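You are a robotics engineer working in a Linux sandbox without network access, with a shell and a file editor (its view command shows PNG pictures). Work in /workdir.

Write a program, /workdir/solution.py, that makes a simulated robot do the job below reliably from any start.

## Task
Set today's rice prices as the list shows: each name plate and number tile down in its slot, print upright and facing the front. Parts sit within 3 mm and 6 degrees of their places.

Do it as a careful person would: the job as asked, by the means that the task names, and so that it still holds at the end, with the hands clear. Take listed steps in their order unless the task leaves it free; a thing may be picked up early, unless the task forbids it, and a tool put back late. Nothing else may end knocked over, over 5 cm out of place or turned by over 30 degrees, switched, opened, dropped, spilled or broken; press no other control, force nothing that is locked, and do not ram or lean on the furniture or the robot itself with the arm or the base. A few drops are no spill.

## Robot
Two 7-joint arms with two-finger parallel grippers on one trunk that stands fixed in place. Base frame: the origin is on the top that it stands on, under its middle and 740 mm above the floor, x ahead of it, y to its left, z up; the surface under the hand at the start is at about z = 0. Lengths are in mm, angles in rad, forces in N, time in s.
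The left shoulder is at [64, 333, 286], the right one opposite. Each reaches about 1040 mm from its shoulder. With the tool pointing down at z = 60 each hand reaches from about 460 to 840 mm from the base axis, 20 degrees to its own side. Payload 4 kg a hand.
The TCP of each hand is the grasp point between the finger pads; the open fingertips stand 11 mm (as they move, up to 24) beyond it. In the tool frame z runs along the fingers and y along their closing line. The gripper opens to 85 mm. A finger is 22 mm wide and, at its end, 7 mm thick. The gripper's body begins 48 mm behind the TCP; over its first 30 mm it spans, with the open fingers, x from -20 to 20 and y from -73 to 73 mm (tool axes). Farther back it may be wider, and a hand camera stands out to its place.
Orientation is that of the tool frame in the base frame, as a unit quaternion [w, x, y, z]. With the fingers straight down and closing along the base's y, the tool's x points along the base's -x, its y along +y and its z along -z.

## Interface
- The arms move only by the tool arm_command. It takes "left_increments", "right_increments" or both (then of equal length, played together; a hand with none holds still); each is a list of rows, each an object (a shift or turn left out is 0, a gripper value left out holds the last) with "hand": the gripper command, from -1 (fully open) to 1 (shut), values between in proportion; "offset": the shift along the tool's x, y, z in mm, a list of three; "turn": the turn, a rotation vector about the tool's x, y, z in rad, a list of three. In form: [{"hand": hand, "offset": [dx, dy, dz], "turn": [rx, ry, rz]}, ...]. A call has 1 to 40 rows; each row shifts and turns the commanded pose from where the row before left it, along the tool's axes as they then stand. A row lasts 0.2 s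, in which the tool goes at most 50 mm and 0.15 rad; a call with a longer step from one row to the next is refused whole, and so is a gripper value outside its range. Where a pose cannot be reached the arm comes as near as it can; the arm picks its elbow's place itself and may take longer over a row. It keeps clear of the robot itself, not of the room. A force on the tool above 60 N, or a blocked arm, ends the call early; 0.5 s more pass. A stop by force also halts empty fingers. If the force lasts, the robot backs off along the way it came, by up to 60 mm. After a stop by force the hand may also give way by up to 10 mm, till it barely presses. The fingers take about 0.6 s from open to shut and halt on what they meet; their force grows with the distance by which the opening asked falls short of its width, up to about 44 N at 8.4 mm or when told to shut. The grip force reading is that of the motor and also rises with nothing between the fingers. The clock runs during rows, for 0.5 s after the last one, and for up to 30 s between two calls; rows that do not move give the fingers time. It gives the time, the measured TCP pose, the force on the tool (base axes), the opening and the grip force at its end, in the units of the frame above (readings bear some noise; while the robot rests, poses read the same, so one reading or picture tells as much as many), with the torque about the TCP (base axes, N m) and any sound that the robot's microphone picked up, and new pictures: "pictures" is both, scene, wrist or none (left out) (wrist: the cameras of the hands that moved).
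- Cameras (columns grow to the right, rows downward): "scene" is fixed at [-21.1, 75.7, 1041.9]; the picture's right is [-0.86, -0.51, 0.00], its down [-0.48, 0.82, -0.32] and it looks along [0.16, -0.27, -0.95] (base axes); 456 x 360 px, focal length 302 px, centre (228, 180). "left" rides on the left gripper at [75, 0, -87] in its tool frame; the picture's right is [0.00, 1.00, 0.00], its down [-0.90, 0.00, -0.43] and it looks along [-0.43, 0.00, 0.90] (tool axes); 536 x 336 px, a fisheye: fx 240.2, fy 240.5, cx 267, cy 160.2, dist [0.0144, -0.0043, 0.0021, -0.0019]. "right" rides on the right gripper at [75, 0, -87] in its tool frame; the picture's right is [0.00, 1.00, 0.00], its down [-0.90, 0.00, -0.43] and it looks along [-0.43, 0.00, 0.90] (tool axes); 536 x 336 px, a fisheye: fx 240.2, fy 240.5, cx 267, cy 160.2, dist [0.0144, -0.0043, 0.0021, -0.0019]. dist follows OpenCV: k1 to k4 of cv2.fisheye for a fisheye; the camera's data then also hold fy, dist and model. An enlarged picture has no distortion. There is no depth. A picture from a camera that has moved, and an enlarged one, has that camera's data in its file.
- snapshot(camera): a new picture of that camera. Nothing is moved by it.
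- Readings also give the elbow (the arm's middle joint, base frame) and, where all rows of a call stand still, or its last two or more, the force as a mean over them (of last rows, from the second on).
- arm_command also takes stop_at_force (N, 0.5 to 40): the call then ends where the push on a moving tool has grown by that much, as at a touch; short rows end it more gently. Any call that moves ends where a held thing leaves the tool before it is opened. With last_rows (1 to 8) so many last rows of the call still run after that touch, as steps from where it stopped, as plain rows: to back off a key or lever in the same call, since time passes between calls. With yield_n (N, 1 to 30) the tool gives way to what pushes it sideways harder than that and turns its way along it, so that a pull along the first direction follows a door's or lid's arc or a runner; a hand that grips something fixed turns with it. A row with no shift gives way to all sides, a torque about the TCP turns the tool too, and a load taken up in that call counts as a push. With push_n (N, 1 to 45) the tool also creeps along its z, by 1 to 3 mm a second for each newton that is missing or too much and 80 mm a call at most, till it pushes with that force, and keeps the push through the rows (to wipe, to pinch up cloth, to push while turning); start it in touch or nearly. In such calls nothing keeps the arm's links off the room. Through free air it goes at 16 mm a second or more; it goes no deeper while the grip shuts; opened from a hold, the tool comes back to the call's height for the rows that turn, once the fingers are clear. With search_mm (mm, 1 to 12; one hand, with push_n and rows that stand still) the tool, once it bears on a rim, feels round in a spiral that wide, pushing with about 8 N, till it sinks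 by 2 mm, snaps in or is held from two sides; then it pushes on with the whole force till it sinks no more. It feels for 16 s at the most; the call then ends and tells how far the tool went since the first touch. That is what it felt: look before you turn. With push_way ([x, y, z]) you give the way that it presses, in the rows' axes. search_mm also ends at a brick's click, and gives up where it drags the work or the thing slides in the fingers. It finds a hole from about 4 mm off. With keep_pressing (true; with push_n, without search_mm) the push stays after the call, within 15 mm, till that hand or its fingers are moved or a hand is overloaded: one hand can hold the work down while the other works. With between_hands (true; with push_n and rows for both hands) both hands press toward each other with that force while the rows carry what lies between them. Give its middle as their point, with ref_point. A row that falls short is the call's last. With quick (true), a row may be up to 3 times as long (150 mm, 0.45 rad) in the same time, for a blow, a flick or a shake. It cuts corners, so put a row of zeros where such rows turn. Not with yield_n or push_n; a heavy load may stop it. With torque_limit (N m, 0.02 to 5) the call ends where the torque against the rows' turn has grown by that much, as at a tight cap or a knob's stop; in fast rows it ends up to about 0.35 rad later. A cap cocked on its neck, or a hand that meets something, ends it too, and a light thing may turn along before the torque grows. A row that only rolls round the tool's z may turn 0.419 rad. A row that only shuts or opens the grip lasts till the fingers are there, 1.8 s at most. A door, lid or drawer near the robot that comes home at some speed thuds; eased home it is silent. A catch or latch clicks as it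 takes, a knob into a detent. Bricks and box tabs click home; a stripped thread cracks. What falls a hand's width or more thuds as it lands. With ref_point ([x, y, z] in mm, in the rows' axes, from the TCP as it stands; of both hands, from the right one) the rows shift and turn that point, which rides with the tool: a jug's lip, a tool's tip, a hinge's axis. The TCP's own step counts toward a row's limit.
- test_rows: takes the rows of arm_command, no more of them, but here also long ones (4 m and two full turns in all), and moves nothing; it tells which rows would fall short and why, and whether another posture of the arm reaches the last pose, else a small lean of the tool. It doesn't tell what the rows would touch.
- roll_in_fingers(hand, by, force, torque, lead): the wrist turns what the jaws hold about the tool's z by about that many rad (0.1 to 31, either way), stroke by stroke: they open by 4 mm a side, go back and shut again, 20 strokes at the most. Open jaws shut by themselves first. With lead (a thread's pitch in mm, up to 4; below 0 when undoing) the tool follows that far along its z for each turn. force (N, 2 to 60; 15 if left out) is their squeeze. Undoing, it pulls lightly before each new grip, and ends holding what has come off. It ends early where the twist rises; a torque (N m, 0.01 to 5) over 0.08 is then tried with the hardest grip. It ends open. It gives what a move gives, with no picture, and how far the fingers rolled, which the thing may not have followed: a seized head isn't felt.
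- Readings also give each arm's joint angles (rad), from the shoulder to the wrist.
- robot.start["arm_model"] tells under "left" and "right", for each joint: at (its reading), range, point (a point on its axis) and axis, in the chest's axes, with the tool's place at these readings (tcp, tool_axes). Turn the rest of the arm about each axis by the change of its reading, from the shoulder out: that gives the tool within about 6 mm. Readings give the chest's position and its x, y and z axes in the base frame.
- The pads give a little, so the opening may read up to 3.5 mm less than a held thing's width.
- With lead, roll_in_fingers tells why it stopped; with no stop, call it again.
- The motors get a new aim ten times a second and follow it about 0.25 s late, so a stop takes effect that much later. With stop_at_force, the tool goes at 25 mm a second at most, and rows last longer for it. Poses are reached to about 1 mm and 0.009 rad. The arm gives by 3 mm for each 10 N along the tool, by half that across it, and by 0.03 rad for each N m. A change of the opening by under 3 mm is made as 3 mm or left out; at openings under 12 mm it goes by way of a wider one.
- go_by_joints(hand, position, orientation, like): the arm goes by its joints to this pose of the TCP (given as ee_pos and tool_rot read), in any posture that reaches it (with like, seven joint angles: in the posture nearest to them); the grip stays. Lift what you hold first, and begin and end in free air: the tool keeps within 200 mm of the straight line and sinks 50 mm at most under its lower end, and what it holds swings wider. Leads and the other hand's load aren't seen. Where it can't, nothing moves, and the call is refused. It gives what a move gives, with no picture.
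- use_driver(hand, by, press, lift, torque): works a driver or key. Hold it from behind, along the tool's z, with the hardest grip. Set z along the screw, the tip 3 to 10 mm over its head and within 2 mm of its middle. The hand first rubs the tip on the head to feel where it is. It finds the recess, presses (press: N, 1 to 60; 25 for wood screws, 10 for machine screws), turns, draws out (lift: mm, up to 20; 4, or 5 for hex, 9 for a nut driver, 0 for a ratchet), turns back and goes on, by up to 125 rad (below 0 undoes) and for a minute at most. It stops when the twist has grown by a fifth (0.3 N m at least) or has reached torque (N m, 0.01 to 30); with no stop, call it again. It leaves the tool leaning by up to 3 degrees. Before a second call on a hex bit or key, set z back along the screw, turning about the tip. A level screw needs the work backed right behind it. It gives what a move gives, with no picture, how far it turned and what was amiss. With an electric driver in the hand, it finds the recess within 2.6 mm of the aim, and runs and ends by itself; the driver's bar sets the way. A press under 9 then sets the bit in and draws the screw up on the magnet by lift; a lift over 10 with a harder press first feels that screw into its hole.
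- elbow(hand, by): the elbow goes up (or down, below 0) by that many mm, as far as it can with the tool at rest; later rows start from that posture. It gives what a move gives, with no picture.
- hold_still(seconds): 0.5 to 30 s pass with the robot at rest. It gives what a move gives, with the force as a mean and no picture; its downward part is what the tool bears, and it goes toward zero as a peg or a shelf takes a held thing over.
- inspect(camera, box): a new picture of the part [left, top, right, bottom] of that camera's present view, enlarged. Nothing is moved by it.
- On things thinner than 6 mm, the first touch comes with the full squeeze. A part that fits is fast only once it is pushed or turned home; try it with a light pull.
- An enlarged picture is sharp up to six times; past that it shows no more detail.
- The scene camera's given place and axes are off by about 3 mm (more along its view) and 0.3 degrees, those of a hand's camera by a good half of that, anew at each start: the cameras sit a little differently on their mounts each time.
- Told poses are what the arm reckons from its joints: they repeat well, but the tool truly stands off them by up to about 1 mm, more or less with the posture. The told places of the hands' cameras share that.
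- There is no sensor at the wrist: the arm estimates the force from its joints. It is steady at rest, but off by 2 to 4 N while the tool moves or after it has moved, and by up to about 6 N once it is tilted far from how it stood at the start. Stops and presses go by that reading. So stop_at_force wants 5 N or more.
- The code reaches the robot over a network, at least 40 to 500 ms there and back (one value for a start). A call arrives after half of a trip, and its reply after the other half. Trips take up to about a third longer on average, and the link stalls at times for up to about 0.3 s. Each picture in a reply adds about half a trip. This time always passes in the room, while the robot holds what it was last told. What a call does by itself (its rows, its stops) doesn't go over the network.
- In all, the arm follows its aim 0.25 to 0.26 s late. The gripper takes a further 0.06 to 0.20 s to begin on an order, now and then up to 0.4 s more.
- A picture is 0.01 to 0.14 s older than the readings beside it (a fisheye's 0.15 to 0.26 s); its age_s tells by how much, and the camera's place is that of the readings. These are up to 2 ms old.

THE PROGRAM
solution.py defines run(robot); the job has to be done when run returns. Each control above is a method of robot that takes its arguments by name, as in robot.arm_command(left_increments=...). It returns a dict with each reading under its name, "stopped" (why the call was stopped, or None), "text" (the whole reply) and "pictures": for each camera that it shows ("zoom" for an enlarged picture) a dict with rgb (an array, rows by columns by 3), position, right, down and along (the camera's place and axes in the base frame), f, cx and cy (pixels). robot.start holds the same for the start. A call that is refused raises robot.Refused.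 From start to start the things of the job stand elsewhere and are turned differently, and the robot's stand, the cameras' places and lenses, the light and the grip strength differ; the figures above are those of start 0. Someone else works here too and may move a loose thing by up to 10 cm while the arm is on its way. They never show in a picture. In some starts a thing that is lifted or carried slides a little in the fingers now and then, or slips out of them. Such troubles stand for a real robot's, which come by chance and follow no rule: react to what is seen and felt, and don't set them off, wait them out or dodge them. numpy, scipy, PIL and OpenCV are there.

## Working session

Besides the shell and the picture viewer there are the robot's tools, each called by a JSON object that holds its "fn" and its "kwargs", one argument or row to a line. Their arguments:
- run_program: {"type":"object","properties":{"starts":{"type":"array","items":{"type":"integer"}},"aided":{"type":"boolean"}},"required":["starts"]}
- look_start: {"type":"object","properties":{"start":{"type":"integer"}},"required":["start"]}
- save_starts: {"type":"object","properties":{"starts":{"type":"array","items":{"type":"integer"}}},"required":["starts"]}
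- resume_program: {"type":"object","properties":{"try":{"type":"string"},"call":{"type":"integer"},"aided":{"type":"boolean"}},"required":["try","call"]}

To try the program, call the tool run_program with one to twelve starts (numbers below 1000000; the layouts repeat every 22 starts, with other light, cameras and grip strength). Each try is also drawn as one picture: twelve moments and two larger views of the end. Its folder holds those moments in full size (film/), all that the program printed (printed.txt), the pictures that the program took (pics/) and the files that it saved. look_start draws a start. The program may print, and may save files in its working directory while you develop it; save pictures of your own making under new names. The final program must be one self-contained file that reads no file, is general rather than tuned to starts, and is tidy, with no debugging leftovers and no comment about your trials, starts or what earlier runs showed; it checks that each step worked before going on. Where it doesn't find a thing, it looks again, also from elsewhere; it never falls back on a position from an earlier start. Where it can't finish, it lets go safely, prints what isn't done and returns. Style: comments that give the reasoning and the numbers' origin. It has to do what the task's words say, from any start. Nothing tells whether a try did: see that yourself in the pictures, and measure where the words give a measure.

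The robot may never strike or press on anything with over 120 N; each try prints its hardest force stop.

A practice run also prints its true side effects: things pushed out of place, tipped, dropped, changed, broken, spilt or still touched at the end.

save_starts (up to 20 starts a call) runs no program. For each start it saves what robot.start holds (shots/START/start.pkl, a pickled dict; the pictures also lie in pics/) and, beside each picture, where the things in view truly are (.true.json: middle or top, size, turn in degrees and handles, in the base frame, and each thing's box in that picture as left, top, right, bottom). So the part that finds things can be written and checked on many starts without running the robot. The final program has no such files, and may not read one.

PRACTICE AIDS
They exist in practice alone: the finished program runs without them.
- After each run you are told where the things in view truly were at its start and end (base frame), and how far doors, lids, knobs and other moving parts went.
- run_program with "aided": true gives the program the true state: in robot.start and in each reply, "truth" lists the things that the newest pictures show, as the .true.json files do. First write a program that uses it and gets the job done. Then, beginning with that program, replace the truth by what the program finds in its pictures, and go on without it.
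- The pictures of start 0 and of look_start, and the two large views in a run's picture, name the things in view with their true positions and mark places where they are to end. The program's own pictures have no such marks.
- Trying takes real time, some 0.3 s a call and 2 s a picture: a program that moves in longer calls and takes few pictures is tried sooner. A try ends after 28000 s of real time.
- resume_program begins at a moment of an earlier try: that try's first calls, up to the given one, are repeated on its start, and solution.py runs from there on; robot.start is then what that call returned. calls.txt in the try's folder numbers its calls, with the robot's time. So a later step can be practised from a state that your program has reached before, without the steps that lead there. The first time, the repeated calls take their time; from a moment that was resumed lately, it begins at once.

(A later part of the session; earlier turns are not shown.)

```bash
cd /workdir && cat src/j_survey.py src/run.py src/z_dev.py; cat exp/drops.py
```

```text
# ---------------------------------------------------------------------------- surveying and searching
WAYS = [direction(0, 90)] + [direction(bearing, dip) for bearing in range(0, 360, 30) for dip in (75, 62, 50, 35)]
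FROM_ABOVE = [(5 * (1 + way[2]), way) for way in WAYS if way[2] < -0.7]
# Where to look for each thing: about this x, within so many mm of it and degrees of facing the robot.
AREAS = {"list": (580, 180, 30), "board": (320, 220, 36), "tile": (320, 260, 54), "plate": (320, 260, 54)}
NAMES = {"list": "list", "board": "board", "tile": "tile holder", "plate": "plate holder"}
# A chance likeness is marked under 0.25; a thing that is there 0.4 to 0.8, and a piece 0.5 or more in good light.
FAINT, FOUND, PLAIN = 0.26, 0.33, 0.36


def is_seated(frame, seat):
    """A socket's play keeps a piece that is down in it within the task's 3 mm and 6 degrees. One that is
    caught on the rim is at least 6 too high and 0.12 rad aslant. The limits lie in between, and beyond
    what a picture errs by (2.5 mm, 0.04 rad)."""
    return close_to(frame, seat, 4.5, 0.085)


class Surveyor(World):
    """Finds the things, reads the list, and searches for lost pieces."""

    def __init__(self, robot):
        super().__init__(robot)
        self.lookouts, self.overview, self.album = {}, [], []    # postures and pictures from before the work
        self.cells, self.wanted, self.usual, self.first_scenery = [], [], [], None

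    def survey(self):
        for hand in HANDS:    # up and back is away from the list, which leans the other way
            tool = self.tool(hand)
            tool[0, 3], tool[2, 3] = min(tool[0, 3], 310), 410
            self.glide(hand, tool, speed=200, rest=2)
        self.lookouts = {hand: self.joints(hand) for hand in HANDS}
        self.overview = [self.snapshot(camera) for camera in CAMERAS]
        for camera, picture in zip(CAMERAS, self.overview):
            self.cast[camera] = picture.cast = colour_cast(picture)
        # The scene camera may be 15 off at the table, too much for finding things by their edges.
        self.frames, self.parked, self.album = {}, set(), self.overview[1:]
        for owner, (x, depth, yaw_span) in AREAS.items():
            self.find(owner, self.album, flat_pose(x, 0, -np.pi / 2), (depth, 800), yaw_span)
        for hand in HANDS:
            self.calibrate(hand)
        self.read_list()
        for kind in BASES:
            self.read_holder(kind)
        self.match()
        self.learn_scenery()

    def from_above(self, places):
        """For each place (x, y) a picture from high above it."""
        for x, y in places:
            for hand in first(1, self.views(np.array([x, y, 0]), 500, FROM_ABOVE)):
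                yield self.snapshot(hand)

    def find(self, owner, pictures, middle, extent, yaw_span):
        """Find a thing within extent of the pose middle. While in doubt, add pictures from elsewhere."""
        more = self.from_above(middle[:2, 3] + grid((-0.3, 0.3), (0, -0.55, 0.55)) * extent)
        while True:
            frame, sure = self.thing(owner).find(pictures, middle, extent, yaw_span, self.boxes(but=owner))
            added = None if sure > PLAIN else next(more, None)
            if added is None:
                break
            pictures.append(added)
        if sure < FAINT:
            raise Trouble(f"the {NAMES[owner]} is not to be seen")
        self.frames[owner] = frame

    def find_again(self, owner, hand):
        """A thing may have been moved by 100 and turned."""
        last = self.frames[owner]
        self.find(owner, [self.snapshot(hand), *self.from_above([last[:2, 3]])], last, (130, 130), 45)

    def close_up(self, hand, points):
        self.album.append(self.zoom(hand, points))
        return self.album[-1]

    def calibrate(self, hand):
        """A camera sits a few mm off its told place, more than the slots' lead-in. Views of the board
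        with the hand turned three ways tell the camera's place from the board's."""
        board, start = self.thing("board"), self.frames["board"]
        rims, sightings = shell(placed(start, RIM_BOXES), 50), []
        for roll in (0, 90, 180):
            for _ in first(2, self.views(rims.mean(0), 270, FROM_ABOVE, [hand], (roll - 22, roll, roll + 22))):
                picture = self.close_up(hand, rims)
                frame, _ = board.settle([picture], start, 12)
                frame, support = board.polish([picture], frame, (3, 3, 3, 0.01, 0.01, 0.01))
                if support > 0.45:
                    sightings += board.sight([picture], frame, 3.0, ())
                    sightings[-1].lock(frame, 0.6)
                    break
        if len(sightings) < 2:
            raise Trouble(f"the {hand} camera does not make out the board")
        # Expected sizes: the board stands level on the table; the mount's errors are as the manual says.
        scale = np.array([10, 10, 0.5, 0.0005, 0.0005, 0.05, 1.8, 1.8, 1.8, 0.003, 0.003, 0.003])

        def poses(change):
            return nudged(start, (change * scale)[:6]), nudged(np.eye(4), (change * scale)[6:])

        def misfit(change, firm):    # the edges of one view share that view's pose error, so they count less
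            frame, mount = poses(change)
            return np.concatenate([0.3 * seen.misfit(frame, seen.picture.told @ mount, firm)
                                   for seen in sightings] + [change])

        rough = least_squares(misfit, np.zeros(12), args=(True,)).x
        self.frames["board"], self.mount[hand] = poses(least_squares(misfit, rough, args=(False,)).x)

    def front_ways(self, owner, dips):
        """Ways to look at a thing: best squarely at its front, at the first dip."""
        facing = np.degrees(yaw_of(self.frames[owner])) + 90
        return [(abs(aside) / 25 + abs(dip - dips[0]) / 20, direction(facing + aside, dip))
                for aside in (0, -25, 25, -50, 50, -75, 75) for dip in dips]

    def read_list(self):
        """Each cell's tone, from the margins beside its print."""
        sheet = list_thing()
        margins = np.array([on_sheet(grid((left + 4, left + 7, right - 7, right - 4), np.linspace(low + 4, top - 4, 15)))
                            for left, right, low, top in CELLS])
        middle = apply(self.frames["list"], margins.mean((0, 1)))
        for hand in first(4, self.views(middle, 430, self.front_ways("list", (40, 30, 55)), rolls=(-90, 90))):
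            picture = self.close_up(hand, apply(self.frames["list"], on_sheet(grid((-150, 215), (-5, 280)))))
            frame, _ = sheet.settle([picture], self.frames["list"], 12)
            frame, support = sheet.polish([picture], frame, (3, 3, 3, 0.02, 0.01, 0.02))
            seen = [points[picture.sees(points)] for points in apply(frame, margins)]
            if support > 0.55 and min(map(len, seen)) >= 20:
                self.cells = [np.median(picture.tone_at(points), axis=0) for points in seen]
                return
            self.find_again("list", hand)
        raise Trouble("the list cannot be read")

    def read_holder(self, kind):
        holder, pieces = self.thing(kind), [piece for piece in self.pieces if piece.kind == kind]
        for _ in range(2):
            middle = apply(self.frames[kind], 38 * UP)
            for hand in first(2, self.views(middle, 290, self.front_ways(kind, (60, 72, 85)))):
                picture = self.close_up(hand, shell(placed(self.frames[kind], holder.boxes), 100))
                frame, support = holder.settle([picture], self.frames[kind], 12, self.boxes(but=kind))
                found = [top_tone(picture, kind, frame @ SOCKETS[piece.socket][1]) for piece in pieces]
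                if support > 0.5 and all(tone is not None for tone in found):
                    self.frames[kind] = frame
                    for piece, tone in zip(pieces, found):
                        piece.tone = tone
                    return
                self.find_again(kind, hand)
        raise Trouble(f"the pieces in the {NAMES[kind]} cannot be made out")

    def match(self):
        """Give each cell its own piece. A piece's tone lies within about 0.12 of its cell's."""
        gaps = np.array([[tone_gap(piece.tone, cell) + 100 * (piece.kind != kind) for piece in self.pieces]
                         for cell, (kind, _) in zip(self.cells, SLOTS)])
        slots, chosen = linear_sum_assignment(gaps ** 2)
        if gaps[slots, chosen].max() > 0.33:
            raise Trouble("the pieces' colours do not match the list")
        self.wanted = [self.pieces[number] for number in chosen]
        for piece in self.pieces:
            paints = [piece.tone] + [cell for cell, wanted in zip(self.cells, self.wanted) if wanted is piece]
            piece.density = tone_density(np.concatenate([shades(tone) for tone in paints]), (1, 2, 2.4))

    def scenery(self, but=None):
        """What pictures should show but for this piece, as groups of boxes and their tone densities."""
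        groups = [placed(self.frames[owner], boxes) for owner, boxes in (
            ("list", grown(LIST_BOXES[:1], 3)), ("list", grown(LIST_BOXES[1:], 2)), ("board", STEP_BOXES),
            ("board", grown(RIM_BOXES, 1)), ("plate", BODIES["plate"]), ("tile", BODIES["tile"]))]
        pieces = self.others(but)
        return (groups + [[piece_box(self.where(piece), piece.kind)] for piece in pieces],
                self.usual + [piece.density for piece in pieces])

    def learn_scenery(self):
        """The tones of the table with its clutter, and of the six groups that are not pieces."""
        groups, _ = self.scenery()
        labels = np.concatenate([picture.render(groups)[1].ravel() for picture in self.album])
        seen = np.concatenate([picture.tones().reshape(-1, 3) for picture in self.album])
        self.usual = [tone_density(seen[labels == label], (1.5, 0.8, 0.8)) for label in range(7)]
        self.usual[1] += sum(piece.density for piece in self.wanted)    # the sheet shows the pieces' likenesses
        self.first_scenery = self.scenery()

    # ------------------------------------------------------------------------ loose pieces
    def clues(self, piece, pictures, scenery=None):
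        return [Clue(picture, *(scenery or self.scenery(piece)), piece.density) for picture in pictures]

    def changes(self, piece, pictures):
        """Clues to what is new since the overview, from those of the pictures that were taken from the same place."""
        old, new = sum(self.first_scenery[0], []), sum(self.scenery(piece)[0], [])
        apart = cdist(*[[middle[:3, 3] for middle, _ in boxes] for boxes in (old, new)]) > 5
        moved = [*itertools.compress(old, apart.all(1)), *itertools.compress(new, apart.all(0))]
        return [change_clue(clue, before, moved) for clue, before in zip(self.clues(piece, pictures), self.overview)
                if close_to(clue.picture.told, before.told, 5, 0.02)]

    def look_round(self):
        """The overview anew. A holder may have been moved meanwhile; from this far, 8 mm is still in doubt."""
        for hand in sorted(HANDS, key=lambda hand: hand in self.parked):
            with contextlib.suppress(NoWay):
                self.travel(hand, self.lookouts[hand])
        pictures = [self.snapshot(camera) for camera in CAMERAS]
        for kind in BASES:
            frame, sure = self.thing(kind).find(pictures[1:], self.frames[kind], (130, 130), 45, self.boxes(but=kind))
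            if sure > PLAIN and not close_to(frame, self.frames[kind], 8, 0.06):
                self.frames[kind] = frame
        return pictures

    def leads(self, piece):
        """Places at which a lost piece may be: where it rested, where the overview has changed, below where
        it slipped, and where its colour shows from above. It may fly and bounce some 300 far, rarely more."""
        last, (low, high) = piece.frame[:3, 3], self.bounds()
        places = grid(np.arange(0, high[0], 7), np.arange(low[1] - 150, high[1] + 150, 7), np.arange(4, 140, 7))
        weights = 1 / (1 + (np.linalg.norm(places - last, axis=1) / 500) ** 2)

        def once(place):
            weights[np.linalg.norm((places - place)[:, :2], axis=1) < 50] = 0
            return place

        if self.leeway(piece, piece.frame).min() < 7:
            yield once(last)
        before = np.maximum(agreement(self.clues(piece, self.overview, self.first_scenery), places), 0)
        pictures = self.look_round()
        scores = agreement(self.clues(piece, pictures), places) + agreement(self.changes(piece, pictures), places)
        for _ in range(3):
            yield from map(once, peaks(places, (scores - before) * weights, 1))
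        yield last * (1, 1, 0.4)
        spots = grid((130, 400), np.linspace(low[1] + 170, high[1] - 170, 4))
        for added in self.from_above([last[:2], *sorted(spots, key=lambda spot: np.linalg.norm(spot - last[:2]))]):
            pictures += [added, self.snapshot("scene")]
            for some in (pictures, pictures[-2:]):
                scores = agreement(self.clues(piece, some), places)
                yield from map(once, peaks(places, (scores - before) * weights, 1))

    def fit(self, piece, clues, frame, freedom):
        """The pose near frame at which the piece's edges fit, and a mark from 0 to 1 for how well
        its edges and its colour are seen there. Of several views, two have to show the colour."""
        model, pictures = piece_model(piece.kind), [clue.picture for clue in clues]
        for _ in range(2):
            frame, support = model.polish(pictures, frame, freedom, self.boxes(but=piece))
        covers = np.array([cover([clue], piece.kind, frame[None, :3, 3], frame[None, :3, :3], 4) for clue in clues])
        shares = np.sort(covers[:, 0, 0] / np.maximum(covers[:, 1, 0], SIZE[piece.kind][0] * THICK))
        return frame, support * np.sqrt(max(shares[-2:].min(), 0))

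    def leeway(self, piece, frame):
        """How far points 2 under the piece's surface would lie from the table and from all other things."""
        core = shell(grown([piece_box(frame, piece.kind)], -2), 10)
        return np.minimum(core[:, 2], outside(core, self.boxes(but=piece)))

    def best_pose(self, piece, pictures, place):
        """The pose near place that fits these pictures best, and its mark."""
        clues, boxes = self.clues(piece, pictures), self.boxes(but=piece)

        def loose(guess):    # it cannot reach into things, nor hang in the air, unless level on something unknown
            frame, sure = self.fit(piece, clues, guess, (3, 3, 3, 0.1, 0.1, 0.1))
            free = self.leeway(piece, frame)
            sunk, hanging = ramp((free < 0).mean(), 0.05, 0.4), free.min() > 7 and abs(frame[2, 1]) < 0.98
            return frame, sure * (1 - 0.6 * sunk - 0.4 * hanging)

        seats = [self.seat(socket) for socket, (kind, _) in SOCKETS.items() if kind == piece.kind]
        results = [self.fit(piece, clues, seat, (1.5, 1, 1, 0.01, 0.01, 0.01)) for seat in seats
                   if outside(seat[:3, 3], boxes) > 0 and gap(seat, pose(place))[0] < 130]
        places = place * (1, 1, 0) + grid(np.arange(-90, 91, 4), np.arange(-90, 91, 4), np.arange(3, 150, 4))
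        for spot in peaks(places, agreement(clues, places), 3):
            results += map(loose, lying(clues, piece.kind, spot))
        found = surest([(pose(place), 0)] + results)
        # A shadow's edge may have been taken for the piece's own, so poses close by get their chance.
        for _ in range(3 if found[1] > FOUND / 2 else 0):
            shakes = self.chance.normal(size=(10, 6)) * (3, 3, 3, 0.05, 0.05, 0.05)
            found = surest([found] + [loose(nudged(found[0], shake)) for shake in shakes])
        return found

    def look_at(self, piece, place):
        """Look closely at a place from three sides. Returns the piece's best pose there, its mark, and the
        pictures. A face that has 15 rows amiss whichever way round is hardly that of a piece."""
        boxes, above = self.boxes(but=piece), place + 12 * UP
        hiding = [box for box in boxes if outside(above, [box]) > 0]
        ways = [(2 * self.chance.random() + 8 * abs(way[2] + 0.88)
                 + 4 * any(crossing(box, above, -way) < np.inf for box in hiding), way) for way in WAYS]
        around = place + grid((-90, 90), (-90, 90), (-10, 30))
        pictures = [self.zoom(hand, around) for hand in first(3, self.views(place, 260, ways, apart=40))]
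        if len(pictures) < 2:
            return None, 0, pictures
        frame, sure = self.best_pose(piece, pictures, place)
        amiss = sum(against_flips(picture, piece.kind, frame, boxes) for picture in pictures).min()
        return frame, sure * (0.6 if amiss > 15 else 1), pictures

    def search(self, piece):
        """Follow the leads till the piece is found. A doubtful find has to wait for a few more leads."""
        for hand in HANDS:
            self.set_opening(hand, WIDE)
        frame, sure, pictures = None, 0, []
        for count, place in enumerate(self.leads(piece)):
            frame, sure, pictures = surest([(frame, sure, pictures), self.look_at(piece, place)])
            if sure > max(0.48 - 0.05 * count, FOUND):
                break
        if sure < FAINT:
            raise Hopeless("it is lost and not to be seen")
        corners = shell([piece_box(frame, piece.kind)], 100)
        if corners[:, 2].max() < THICK + 3 and abs(frame[2, 1]) > 0.995:    # flat on the table, then exactly so
            x, y = unit(frame[:3, 0] * (1, 1, 0)), np.sign(frame[2, 1]) * UP
            frame = pose_of_axes((*frame[:2, 3], THICK / 2), x, y, np.cross(x, y))
        piece.rest(frame)
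        self.read_print(piece, pictures)
        for socket, (kind, _) in SOCKETS.items():
            if kind == piece.kind and len(piece.likely_flips()) == 1 and is_seated(piece.frame, self.seat(socket)):
                piece.rest(None, socket)
                break

    def read_print(self, piece, pictures):
        """Which way round a loose piece is: from these pictures, or else from a look at each face."""
        piece.against = np.zeros(4)
        for picture in pictures:
            piece.learn(against_flips(picture, piece.kind, piece.frame, self.boxes(but=piece)))
        for normal in (piece.frame[:3, 1], -piece.frame[:3, 1]):
            if len(piece.likely_flips()) > 1 and abs(normal[2]) < 0.95:
                ways = [(4 * (1 + way @ normal), way) for way in WAYS if way @ normal < -0.4]
                for hand in first(1, self.views(piece.frame[:3, 3], 230, ways)):
                    picture = self.zoom(hand, shell([piece_box(piece.frame, piece.kind)], 100))
                    piece.learn(against_flips(picture, piece.kind, piece.frame, self.boxes(but=piece)))


def run(robot):
    job = Job(robot)
    try:
        job.work()
    except MISHAPS as trouble:
        print(trouble)
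    job.finish()
    job.report()
import pickle, time, traceback, sys, io, copy, os, json
np.set_printoptions(suppress=True, precision=2, linewidth=200)
def _xy(F): return np.array([F[0,3],F[1,3],F[2,3],np.degrees(yaw_of(F))])
def _d(A,B):
    D=inverse(A)@B; return f"{D[:3,3].round(1)} {np.degrees(turn_of(D)).round(1)}"
LIMIT=3200
class DevJob(Job):
    def __init__(self, robot):
        self.log=[]; self.truth={}; self.extra={}; self.ncalls=0; self.stage=''
        super().__init__(robot)
    def call(self, control, **a):
        self.ncalls+=1
        if self.reading['clock']>LIMIT: raise RuntimeError('time limit')
        try: return super().call(control, **a)
        except Trouble as e: self.note(f'   CALL {control}: {e}'); raise
        finally:
            r=self.reading
            txt=[l for l in r['text'].split('\n') if not l.startswith(('left_','right_','chest','clock','taken')) and 'joints allow' not in l and 'f, cx and cy' not in l]
            if (r['stopped'] or txt) and a.get('stop_at_force') is None: print('   reply',control,r['stopped'],txt)
    def picture(self, camera, data):
        p=super().picture(camera,data)
        self.log.append(dict(camera=camera,data={k:(cv2.imencode('.webp',v,[cv2.IMWRITE_WEBP_QUALITY,101])[1] if k=='rgb' else v) for k,v in data.items()},mounts=dict(self.mount),cast=dict(self.cast),frames=dict(self.frames),
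            pieces=[{k:copy.copy(v) for k,v in q.__dict__.items() if k!='density'} for q in self.pieces],truth=self.reading.get('truth'),stage=self.stage,call=self.ncalls,parked=set(self.parked),
            reading={k:v for k,v in self.reading.items() if k not in('pictures','truth','text','arm_model')}))
        return p
    def note(self, text): print(f"[{self.reading['clock']:.0f}s c{self.ncalls} p{len(self.log)-1}] {text}")
    def near(self,point):
        T=[t for t in self.reading.get('truth') or [] if 'rice plate' in t['name'] or 'tile' in t['name']]
        return min(T,key=lambda t:np.linalg.norm(np.array(t['centre'])-point)) if T else None
    def versus(self,F):
        t=self.near(F[:3,3])
        return f"| true {t['name']} {apply(inverse(F),t['centre']).round(1)} tilt {t['tilt']}/{np.degrees(np.arccos(np.clip(F[2,2],-1,1))):.0f}" if t else ''
    def survey(self):
        self.stage='survey'; super().survey()
        self.note(f"survey {[(k,_xy(F)) for k,F in self.frames.items()]} match {[p.home[1] for p in self.wanted]} gaps {np.array([tone_gap(p.tone,c) for p,c in zip(self.wanted,self.cells)])}")
        self.note(f"mounts {[_d(np.eye(4),self.mount[h]) for h in HANDS]}")
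        self.learnt=dict(cells=self.cells,wanted=[self.pieces.index(p) for p in self.wanted],usual=self.usual,density=[p.density for p in self.pieces],lookouts=self.lookouts,nalbum=len(self.log))
    def measure(self,hand,socket):
        self.stage='measure'; before=self.frames[socket[0]]; p=super().measure(hand,socket); o=socket[0]
        self.note(f"measure {socket} moved {_d(before,self.frames[o])} support {self.thing(o).polish([p],self.frames[o],(.1,.1,.1,0,0,0),self.boxes(but=o))[1]:.2f}"); return p
    def shows_top(self,picture,piece):
        tone=top_tone(picture,piece.kind,self.where(piece))
        self.note(f"  top {None if tone is None else round(float(tone_gap(shades(piece.tone),tone).min()),2)} {self.versus(self.where(piece))}"); return super().shows_top(picture,piece)
    def feel(self,hand,target):
        short=super().feel(hand,target); self.note(f"  feel short {short:.1f} {_d(target,self.tool(hand))} f {self.reading[hand+'_ft_force']} {self.reading['stopped']}"); return short
    def insert(self,hand,seated):
        ok=super().insert(hand,seated); self.note(f"  insert {ok} at {(self.tool(hand)-seated)[:3,3]}"); return ok
    def take(self,piece,c):
        self.note(f"--- take {piece} {c.hand} cost {c.cost:.1f} grip at {c.grip[:3,3].round()} way {c.grip[:3,2]} closing {c.grip[:3,1]}"); super().take(piece,c)
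    def put(self,piece,c):
        self.note(f"put {c.socket} {c.hand}"); super().put(piece,c)
    def fit(self,piece,clues,frame,freedom):
        r=super().fit(piece,clues,frame,freedom)
        if self.stage not in('locate','gauge'): self.note(f"  fit {r[1]:.2f} {_d(self.where(piece),r[0])} {self.versus(r[0])}")
        return r
    def search(self,piece):
        self.stage='search'; self.note(f"SEARCH from {piece.frame[:3,3]}"); super().search(piece)
        self.note(f"LOCATED {piece.socket} against {piece.against} {self.versus(self.where(piece))}")
    def best_pose(self,piece,pictures,place):
        F,sure=super().best_pose(piece,pictures,place); self.note(f"  best_pose near {place} n {len(pictures)}: {sure:.2f} at {F[:3,3]} up {F[2,:3]} {self.versus(F)}"); return F,sure
    def look_at(self,piece,place):
        self.stage='locate'; r=super().look_at(piece,place); self.stage='search'; self.note(f"  look_at {r[1]:.2f}"); return r
    def gauge(self,piece,hands):
        self.stage='gauge'; g=piece.grip; ok=super().gauge(piece,hands); self.note(f"  gauged {ok} {hands} {_d(inverse(g),inverse(piece.grip))} against {piece.against} {self.versus(self.where(piece))}"); return ok
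    def drag(self,piece,c,shift):
        self.note(f"DRAG {c.hand} by {shift} way {(self.where(piece)@c.grip)[:3,2]} {self.versus(self.where(piece))}"); super().drag(piece,c,shift)
    def lay_down(self,piece): self.note('LAY DOWN'); super().lay_down(piece)
    def put_down(self,piece): self.note('PUT DOWN'); super().put_down(piece)
    def show(self,piece,planner): self.note('SHOW'); super().show(piece,planner)
    def hand_over(self,piece,planner): self.note('HAND OVER'); super().hand_over(piece,planner)
    def check(self): self.stage='check'; self.note('check'); super().check()
    def is_there(self,hand,piece): self.stage='there'; return super().is_there(hand,piece)
    def advance(self,piece,goal):
        if getattr(self,'learnt',None) and 'states' in self.learnt: pass
        try: return super().advance(piece,goal)
        except Trouble as e: self.note(f"TROUBLE {piece}: {e}"); raise
        except ValueError: traceback.print_exc(file=sys.stdout); raise
Test=DevJob
#TEST

def run(robot):
    OLD=sys.stdout; BUF=sys.stdout=io.StringIO()
    job=Test(robot); t0=time.process_time()
    try: job.work(); job.finish()
    except Exception: traceback.print_exc(file=sys.stdout)
    print('END undone',[str(p) for p in job.undone()],'cpu',round(time.process_time()-t0),'clock',job.reading['clock'])
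    [pickle.dump(job.log[k:k+100],open(f'log{k//100 or str()}.pkl','wb')) for k in range(0,len(job.log),100)]; pickle.dump(getattr(job,'learnt',None),open('learnt.pkl','wb'))
    out=BUF.getvalue(); open('out.txt','w').write(out); sys.stdout=OLD
    print('\n'.join(l[:160] for l in out.split('\n') if any(k in l for k in ('TROUBLE','Trouble','Error','END','not seen','looking again','TEST'))))
class Drops(DevJob):
    """opens the fingers at a random point of the carry for some pieces; falsifies the holders' places once"""
    def survey(self):
        super().survey()
        self.rng=np.random.default_rng(int(abs(self.frames['tile'][0,3])*10)); self.todo={self.wanted[k] for k in self.rng.choice(12,4,replace=False)}
        self.fake={self.wanted[3]:1,self.wanted[4]:1}
    def take(self,piece,c):
        super().take(piece,c)
    def place(self,piece,goal):
        if self.fake.pop(piece,0) and piece.socket and FAKE:
            o=piece.socket[0]; d=direction(self.rng.uniform(0,360),0)*self.rng.uniform(20,100); self.note(f'TEST fake {o} by {d}')
            self.frames[o]=self.frames[o]@flat_pose(d[0],d[1],self.rng.normal()*0.15)
        super().place(piece,goal)
    def put(self,piece,c):
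        if piece in self.todo:
            self.todo.remove(piece); part=np.clip(self.rng.uniform(-0.1,1.1),0,1); h=c.hand
            self.park(other_hand(h))
            W=self.room(h).way(self.joints(h),c.posture,self.load(h)); x=part*(len(W)-1); k=min(int(x),len(W)-2)
            for q in W[1:k+1]+[W[k]+(W[k+1]-W[k])*(x-k)]:
                if np.abs(q-self.joints(h)).max()>0.02: self.swing(h,q)
            self.note(f'TEST drop {piece} at {self.where(piece)[:3,3]} part {part:.2f}')
            self.set_opening(h,16)
        super().put(piece,c)
Test=Drops; FAKE=True
```

```bash
cd /workdir && cat src/c_pic.py src/e_loose.py; cat dev.py t61.py
```

```text
# ---------------------------------------------------------------------------- pictures
WOOD = np.array([4.9, 0.25, 0.45], np.float32)    # the table top's usual tone


def tones(rgb):
    """Brightness, redness and yellowness as logarithms, so that shade and colour cast only shift
    them. The 12 keeps the grain of dark pixels out."""
    red, green, blue = np.moveaxis(np.log(np.asarray(rgb, np.float32) + 12), -1, 0)
    return np.stack([(red + green + blue) / 3, red - green, green - blue], -1)


def colour_cast(picture):
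    """What a camera adds to all tones. The wood just ahead of the robot is the grey card; farther out
    a view may show much floor, whose tone is too like it."""
    table = grid(np.arange(50, 480, 8), np.arange(-560, 561, 8), [0])
    off = picture.tone_at(table[picture.sees(table)]) - WOOD
    cast = np.zeros(3, np.float32)
    for _ in range(3):
        wood = off[np.all(np.abs(off - cast) < (0.7, 0.22, 0.32), axis=1)]
        cast = np.median(wood, axis=0) if len(wood) > 100 else cast
    return picture.cast + cast


def crossing(box, eye, rays):
    """How far from the eye each ray enters the box; infinite where it misses."""
    middle, half = box
    origin, rays = (eye - middle[:3, 3]) @ middle[:3, :3], rays @ middle[:3, :3] + 1e-12
    one, other = (-half - origin) / rays, (half - origin) / rays
    enter, leave = np.minimum(one, other).max(-1), np.maximum(one, other).min(-1)
    return np.where((enter < leave) & (leave > 0), enter, np.inf)


class Picture:
    """A picture with its camera. mount corrects the told camera pose, in the camera's own axes.
    boxes and balls cover the robot, which hides what is behind it."""

    def __init__(self, data, mount=np.eye(4), cast=0.0, boxes=(), balls=()):
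        self.data, self.cast, self.boxes, self.balls = data, cast, list(boxes), balls
        self.rgb = np.asarray(data["rgb"], np.float32)
        self.told = pose_of_axes(data["position"], data["right"], data["down"], data["along"])
        self.told[:3, :3] = Rotation.from_matrix(self.told[:3, :3]).as_matrix()
        self.camera = self.told @ mount
        self.eye = self.camera[:3, 3]
        self.focal = np.array([data["f"], data.get("fy", data["f"])])
        self.centre = np.array([data["cx"], data["cy"]])
        self.size = np.array(self.rgb.shape[1::-1])
        self.fisheye = data.get("model") == "fisheye"

    def tones(self):
        return tones(cv2.GaussianBlur(self.rgb, (0, 0), 0.7)) - self.cast

    def bend(self, angle):
        return 1 + sum(k * angle ** (2 * i + 2) for i, k in enumerate(self.data["dist"]))

    def project(self, points, camera=None):
        seen = apply(inverse(self.camera if camera is None else camera), points)
        if self.fisheye:
            radius = np.maximum(np.linalg.norm(seen[..., :2], axis=-1, keepdims=True), 1e-9)
            angle = np.minimum(np.arctan2(radius, seen[..., 2:]), 1.5)
            return seen[..., :2] / radius * angle * self.bend(angle) * self.focal + self.centre
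        return seen[..., :2] / np.maximum(seen[..., 2:], 1e-3) * self.focal + self.centre

    def rays(self, pixels):
        """Unit directions in the base frame."""
        flat = (np.asarray(pixels, float) - self.centre) / self.focal
        along = np.ones(flat.shape[:-1] + (1,))
        if self.fisheye:
            radius = np.maximum(np.linalg.norm(flat, axis=-1, keepdims=True), 1e-9)
            angle = radius / self.bend(radius / self.bend(radius))
            flat, along = flat / radius * np.sin(angle), np.cos(angle)
        return unit(np.concatenate([flat, along], -1)) @ self.camera[:3, :3].T

    def shows(self, pixels):
        inside = ((pixels >= 1) & (pixels <= self.size - 2)).all(-1)
        if self.fisheye:    # the lens's image circle ends about 1.1 rad off its axis
            inside &= np.linalg.norm((pixels - self.centre) / self.focal, axis=-1) < 1.08
        return inside

    def read(self, pixels, layer=None):
        """The colours (or the values of a layer of the picture's size) at these pixels."""
        layer = self.rgb if layer is None else layer
        flat = np.clip(pixels, -10, 10000).astype(np.float32).reshape(-1, 2)
        rows = np.resize(flat, (len(flat) // 1000 + 1, 1000, 2))    # remap takes no very long row
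        values = cv2.remap(layer, rows, None, cv2.INTER_LINEAR)
        return values.reshape(-1, *layer.shape[2:])[:len(flat)].reshape(pixels.shape[:-1] + layer.shape[2:])

    def tone_at(self, points):
        return tones(self.read(self.project(points))) - self.cast

    def depth(self, rays, boxes, balls=()):
        """How far each ray goes till it meets one of the boxes or balls."""
        depth = np.full(len(rays), np.inf)

        def grazing(middle, radius):
            toward = middle - self.eye
            along = rays @ toward
            return np.flatnonzero((toward @ toward - along ** 2 < radius ** 2) & (along > -radius)), along

        for box in boxes:
            near, _ = grazing(box[0][:3, 3], np.linalg.norm(box[1]))
            depth[near] = np.minimum(depth[near], crossing(box, self.eye, rays[near]))
        for ball in balls:
            near, along = grazing(ball[:3], ball[3])
            depth[near] = np.minimum(depth[near], along[near])
        return depth

    def sees(self, points, boxes=()):
        """Which points lie in the picture with nothing between them and the camera. Boxes are taken
        0.1 smaller, so that their own surface counts as seen."""
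        depth = self.depth(unit(points - self.eye), grown(boxes, -0.1) + self.boxes, self.balls)
        return self.shows(self.project(points)) & (depth > np.linalg.norm(points - self.eye, axis=-1) - 0.1)

    def render(self, groups=()):
        """For each pixel the distance to what it should show, and what that is: 0 for the table,
        1 and up for these groups of boxes, -1 for the robot or nothing."""
        pixels = grid(np.arange(self.size[1]), np.arange(self.size[0]))[:, ::-1]
        rays = self.rays(pixels)
        depths = [self.depth(rays, self.boxes, self.balls), self.eye[2] / np.maximum(-rays[:, 2], 0.05)]
        depths = np.array(depths + [self.depth(rays, boxes) for boxes in groups], np.float32)
        labels = np.where(self.shows(pixels), depths.argmin(0) - 1, -1)
        return depths.min(0).reshape(self.size[::-1]), labels.reshape(self.size[::-1])


# ---------------------------------------------------------------------------- telling and finding pieces
def shades(tone):
    """The tones that a paint takes on in full light, with and without gloss, and down to deep shade,
    where much of the light comes off the wood and is warm."""
    light, red, yellow = tone
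    green = light - (red - yellow) / 3
    linear = (np.maximum(np.exp([green + red, green, green - yellow]) - 12, 1) / 255) ** 2.2    # sRGB's gamma
    lit = grid(np.r_[np.geomspace(0.06, 1.6, 24), np.geomspace(0.4, 1.3, 12)], (0, 0, 0.006, 0.015, 0.04))
    warm = grid(np.geomspace(0.06, 0.5, 12), np.linspace(0.1, 0.5, 5))
    colours = np.r_[lit[:, :1] * (linear + lit[:, 1:]), warm[:, :1] * linear * np.exp(warm[:, 1:] * (1, 0, -1.3))]
    return tones(255 * np.minimum(colours, 1) ** (1 / 2.2))


def tone_gap(one, other):
    """Brightness depends much on the light, so it counts little."""
    return np.linalg.norm((one - other) * (0.2, 1, 1), axis=-1)


def top_tone(picture, kind, frame):
    """The tone of a piece's top, which is blank and lit like the list; None if it is hidden."""
    half = SIZE[kind][0] / 2 - 3
    points = apply(frame, grid(np.linspace(-half, half, 16), (-1.5, 0, 1.5), [HEIGHT / 2]))
    points = points[picture.sees(points)]
    return np.median(picture.tone_at(points), axis=0) if len(points) > 10 else None


TONE_LOW, TONE_STEP, TONE_BINS = np.array([2.2, -1.7, -1.5]), np.array([0.15, 0.05, 0.05]), (26, 70, 72)


def tone_bins(tone):
    return tuple(np.moveaxis(np.clip((tone - TONE_LOW) / TONE_STEP, 0, np.array(TONE_BINS) - 1).astype(int), -1, 0))


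def tone_density(samples, blur):
    """How often each tone occurs: a histogram, blurred by so many bins."""
    counts = np.bincount(np.ravel_multi_index(tone_bins(samples), TONE_BINS), minlength=np.prod(TONE_BINS))
    return gaussian_filter(counts.reshape(TONE_BINS).astype(np.float32) / max(len(samples), 1), blur)


def skin(kind, spacing):
    """Points on a piece's surface; their normals, as long as the area that each stands for; and
    which of them may bear print, whichever way up the piece is."""
    size = SIZE[kind]
    ticks = [((np.arange(count) + 0.5) / count - 0.5) * side for count, side in zip(np.ceil(size / spacing), size)]
    points, normals = [], []
    for axis, sign in itertools.product(range(3), (-1, 1)):
        face = grid(*[[sign * size[i] / 2] if i == axis else ticks[i] for i in range(3)])
        points.append(face)
        normals.append(np.tile(np.eye(3)[axis] * sign * size.prod() / size[axis] / len(face), (len(face), 1)))
    points = np.concatenate(points)
    inked = (np.abs(points[:, 0]) < PRINT_WIDTH[kind] / 2) & (np.abs(points[:, 2]) < HEIGHT / 2 - 4)
    return points, np.concatenate(normals), inked


class Clue:
    """For each pixel of a picture the odds, from -1 to 1, that it shows a wanted piece rather than
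    what should be there. usual holds the tone densities of the table and of each group of boxes.
    The robot's pixels count for nothing, unless the piece is aloft and so may be in front of them."""

    def __init__(self, picture, groups, usual, wanted, aloft=False):
        self.picture = picture
        self.depth, labels = picture.render(groups)
        bins = tone_bins(picture.tones())
        # The small terms make a tone that fits neither count against the piece.
        odds = np.log((wanted[bins] + 3e-6) / (np.array(usual)[(np.maximum(labels, 0),) + bins] + 1e-5))
        least = 0.7 * ramp(wanted[bins], 1e-5, 1e-4) - 1    # and one that fits both counts little
        self.odds = (np.clip(odds / 1.5, least, 1) * ((labels >= 0) | aloft)).astype(np.float32)

    def at(self, points, odds=None):
        """The odds at these points, and which of them nothing known hides (with 4 mm of doubt)."""
        pixels = self.picture.project(points)
        seen = np.linalg.norm(points - self.picture.eye, axis=-1) < self.picture.read(pixels, self.depth) + 4
        return self.picture.read(pixels, self.odds if odds is None else odds) * seen, seen


def held_clue(picture, box, paint):
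    """In a hand a piece is lit otherwise and may have anything behind it. So the tones are learnt from
    this picture: those near its paint where it should be, and all that lie 10 or more outside that."""
    tone = picture.tones()
    own = (picture.render([[box]])[1] == 1) & (paint[tone_bins(tone)] > 1e-5)
    rest = picture.render([grown([box], 10)])[1] != 1
    blur = (0.8, 0.7, 0.7)
    return Clue(picture, [], [tone_density(tone[rest], blur)], paint / 4 + tone_density(tone[own], blur), aloft=True)


def change_clue(clue, before, moved):
    """The same view with odds that go by change rather than by colour: by how far a pixel's tone lies outside
    all that an earlier picture from there has within 2 px. Boxes that are known to have moved count for nothing."""
    old, new, near = before.tones(), clue.picture.tones(), np.ones((5, 5))
    new -= np.median(new - old, axis=(0, 1))
    beyond = (np.maximum(new - cv2.dilate(old, near), cv2.erode(old, near) - new) * (0.5, 1, 1)).max(-1)
    changed = copy.copy(clue)
    changed.odds = (2 * ramp(beyond, 0.03, 0.2) - 1) * (clue.picture.render([grown(moved, 6)])[1] == 0)
    return changed


def agreement(clues, places):
    """How strongly the clues agree that the piece is at each place."""
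    total, views = np.zeros(len(places)), np.zeros(len(places))
    for clue in clues:
        blur = 4 * clue.picture.focal[0] / np.linalg.norm(places.mean(0) - clue.picture.eye)    # 4 mm, in px
        odds, seen = clue.at(places, cv2.GaussianBlur(np.maximum(clue.odds, -0.3), (0, 0), blur))
        total, views = total + odds, views + seen
    return total / np.sqrt(np.maximum(views, 2))


def peaks(places, scores, count):
    """The best few places, about a piece's size apart."""
    found = []
    while len(found) < count and scores.max() > 0.1:
        found.append(places[scores.argmax()])
        scores = scores * (np.linalg.norm(places - found[-1], axis=1) > 45)
    return found


def cover(clues, kind, middles, turns, spacing):
    """For pieces in these poses: the odds summed over their visible area, and that area. A wrong colour
    counts little where print may be, and not at all on a face seen so aslant that it mirrors."""
    points, normals, inked = skin(kind, spacing)
    places, facing = points @ turns.transpose(0, 2, 1) + middles[:, None], normals @ turns.transpose(0, 2, 1)
    total = visible = 0
    for clue in clues:
        odds, seen = clue.at(places)
        toward = clue.picture.eye - places
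        area = np.maximum((unit(toward) * facing).sum(-1), 0) * seen
        matt = ramp(area / np.linalg.norm(normals, axis=1), 0.25, 0.45)
        squares = (toward ** 2).sum(-1)
        area *= squares.mean() / squares    # what is nearer fills more of the picture
        total = total + (area * np.where(odds > 0, odds, odds * matt * np.where(inked, 0.35, 1))).sum(1)
        visible = visible + (area * np.maximum(matt, odds)).sum(1)
    return total, visible


def lying(clues, kind, near):
    """Four poses near a place in which a piece covers the clues' odds best. Of 8000 random poses,
    most of them flat or on edge, the best are kept and shaken, by ever less."""
    chance, children = np.random.default_rng(0), 60
    middles = near + chance.normal(size=(8000, 3)) * SIZE[kind].sum() / 9
    middles[:, 2] = np.abs(middles[:, 2])
    resting = chance.random((6000, 3)) * (np.pi, 0, 0) + np.tile([(0, 0, 0), (0, 1, 0), (0, 0, 1)], (2000, 1)) * np.pi / 2
    turns = Rotation.from_quat(np.r_[Rotation.from_euler("ZYX", resting).as_quat(), chance.normal(size=(2000, 4))])
    best = np.argsort(-cover(clues, kind, middles, turns.as_matrix(), 12)[0])[:16]
    for step in np.geomspace(8, 0.7, 16):
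        parents = np.repeat(best, children)
        shake = chance.normal(size=(len(parents), 2, 3)) * chance.random((len(parents), 2, 1)) * step
        shake[::children] = 0
        middles, turns = middles[parents] + shake[:, 0], Rotation.from_rotvec(shake[:, 1] / 20) * turns[parents]
        scores = cover(clues, kind, middles, turns.as_matrix(), 9 if step > 2 else 5)[0].reshape(-1, children)
        best = (np.arange(len(scores)) * children + scores.argmax(1))[np.argsort(-scores.max(1))]
        best = best[:max(4, len(best) - 1)]
    return [pose(middles[i], turns[i].as_rotvec()) for i in best]


def slid(clues, kind, frame, free):
    """Six poses near frame in which a piece covers the clues' odds best, of those that differ from it
    in the free directions only, by up to 18 mm and 0.36 rad."""
    steps = grid(*[np.arange(-9, 10, 1 + (i > 2) / 2) if is_free else [0] for i, is_free in enumerate(free)])
    changes = steps * np.repeat((2, 0.04), 3)
    turns = frame[:3, :3] @ Rotation.from_rotvec(changes[:, 3:]).as_matrix()
    scores = cover(clues, kind, apply(frame, changes[:, :3]), turns, 4)[0] - 3 * np.linalg.norm(steps, axis=1)
    found = []
    for _ in range(6):
        found.append(nudged(frame, changes[scores.argmax()]))
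        scores[np.abs(steps - steps[scores.argmax()]).max(1) < 1.6] = -np.inf
    return found


def against_flips(picture, kind, frame, others):
    """For each of the FLIPS, how many 1 mm rows of the face in view speak against it. The print
    reaches from 8 below the front's middle to 20 above it, and all else is blank."""
    toward = unit(apply(inverse(frame), picture.eye))[1]
    against = np.zeros(4)
    if abs(toward) < 0.25:
        return against
    half = SIZE[kind][0] / 2 - 4
    for z in np.r_[-19:-12, -5:6, 13:20]:
        points = apply(frame, grid(np.arange(-half, half + 1), [np.sign(toward) * THICK / 2], [z]))
        if picture.sees(points, others).all():
            # Print is lighter or darker than both ends of its row; a shadow's edge is not.
            light = gaussian_filter1d(picture.tone_at(points)[:, 0], 0.7)
            inked = max(light.max() - light[[0, -1]].max(), light[[0, -1]].min() - light.min()) > 0.25
            for number, flip in enumerate(FLIPS):
                against[number] += inked != (toward * flip[1, 1] < 0 and z * flip[2, 2] > -8)
    return against


import glob
exec(''.join(open(f).read() for f in sorted(glob.glob('/workdir/src/[a-y]_*.py'))))
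import pickle, json, time, sys, os
from sheet import sheet
np.set_printoptions(suppress=True,precision=2,linewidth=170)
def start(s): return pickle.load(open(f'/workdir/shots/{s}/start.pkl','rb'))
def truth(s):
    T={}
    for c in ['scene','left','right']:
        for t in json.load(open(f'/workdir/shots/{s}/pics/000_{c}.true.json'))['things']: T[(t['name'],tuple(t['centre']))]=t
    T=list(T.values()); o={}
    for t in T:
        if 'eight' in t['name']: o['tile']=flat_pose(*t['centre'][:2],np.radians(t['yaw']))
        if 'list' in t['name']: o['list']=flat_pose(*t['centre'][:2],np.radians(t['yaw']))
    P=[t for t in T if 'rice plate' in t['name']]
    o['plate']=flat_pose(*np.mean([t['centre'][:2] for t in P],0),np.radians(P[0]['yaw']))
    return o
def xy(F): return np.array([F[0,3],F[1,3],F[2,3],np.degrees(yaw_of(F))])
def draw(p,edges,F,boxes=(),scale=1,im=None,col=(255,0,255)):
    if im is None: im=cv2.resize(p.rgb.astype('u1'),None,fx=scale,fy=scale,interpolation=cv2.INTER_CUBIC)
    P=apply(F,edges.points); ok=p.sees(P,boxes)
    for u in p.project(P[ok]): cv2.circle(im,tuple(np.rint(((u+.5)*scale-.5)*8).astype(int)),6,col,-1,cv2.LINE_AA,3)
    return im
def load_log(run):
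    L=[e for f in sorted(glob.glob(f'/workdir/runs/{run}/log*.pkl')) for e in pickle.load(open(f,'rb'))]
    for e in L:
        d=dict(e['data']); d['rgb']=cv2.imdecode(d['rgb'],1); e['data']=d
    return L
def show(run,idx,out='/workdir/view/a.png',cols=4,scale=0.75):
    L=load_log(run); sheet([L[i]['data']['rgb'][...,::-1] for i in idx],out,cols,scale,idx)
class FakeRobot:
    class Refused(Exception): pass
    def __init__(s,st): s.start=st
def job_at(s,e=None,cls=None):
    j=(cls or globals().get('Job',World))(FakeRobot(start(s if os.path.exists(f'/workdir/shots/{s}') else s%22)))
    if e: set_state(j,e)
    return j
def set_state(j,e):
    j.frames=dict(e['frames']); j.reading.update(e['reading'])
    if 'pieces' in e:
        for p,d in zip(j.pieces,e['pieces']): p.__dict__.update(d)
        j.cast=e['cast']; j.mount=dict(e['mounts'])
    else:
        for p,so in zip(j.pieces,e['sockets']): p.socket=so; p.lost=so is None; p.frame=pose((300,0,0)) if so is None else None
        if e['mount'] is not None: j.mount[e['camera']]=e['mount']
def pic(j,e):
    set_state(j,e); return j.picture(e['camera'],e['data'])
def restore(run):
    s=int(run.split('start')[1]); L=load_log(run); j=job_at(s)
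    lr=pickle.load(open(f'/workdir/runs/{run}/learnt.pkl','rb')); j.usual=lr['usual']; j.wanted=[j.pieces[i] for i in lr['wanted']]; j.lookouts=lr['lookouts']
    for p,d in zip(j.pieces,lr['density']): p.density=d
    return j,L
from dev import *
import t37, cProfile, pstats
j,L=restore('022_start37'); set_state(j,L[119]); piece=j.pieces[7]; frame=j.where(piece)
for absent in ([],[9]):
    w=copy.copy(j); w.pieces=[p for k,p in enumerate(j.pieces) if k not in absent]
    P=Planner(w,piece,j.goal(piece)); t=time.time()
    print('relays',P.relays,time.time()-t)
    for offered,play in ((grips('tile'),ROOMY),(makeshift_grips('tile',frame,j.chance),TIGHT)):
        O=[]
        for (cost,grip),hand in itertools.product(offered,HANDS):
            q,c=P.access(hand,frame,grip,play)
            if len(c): O.append((cost+c.min(),hand,grip))
        O.sort(key=lambda o:o[0]); print(absent,play,len(offered),len(O),time.time()-t)
        for c,h,g in O[:8]:
            rec=list(first(3,P.receiving(h,g))); anyg=[o for _,o in grips('tile') if pinched('tile',o)==7 and hands_gap('tile',g,o)>4]
            print('  ',round(c,1),h,t37.gtxt(g),len(rec),len(anyg),round(time.time()-t),flush=True)
```

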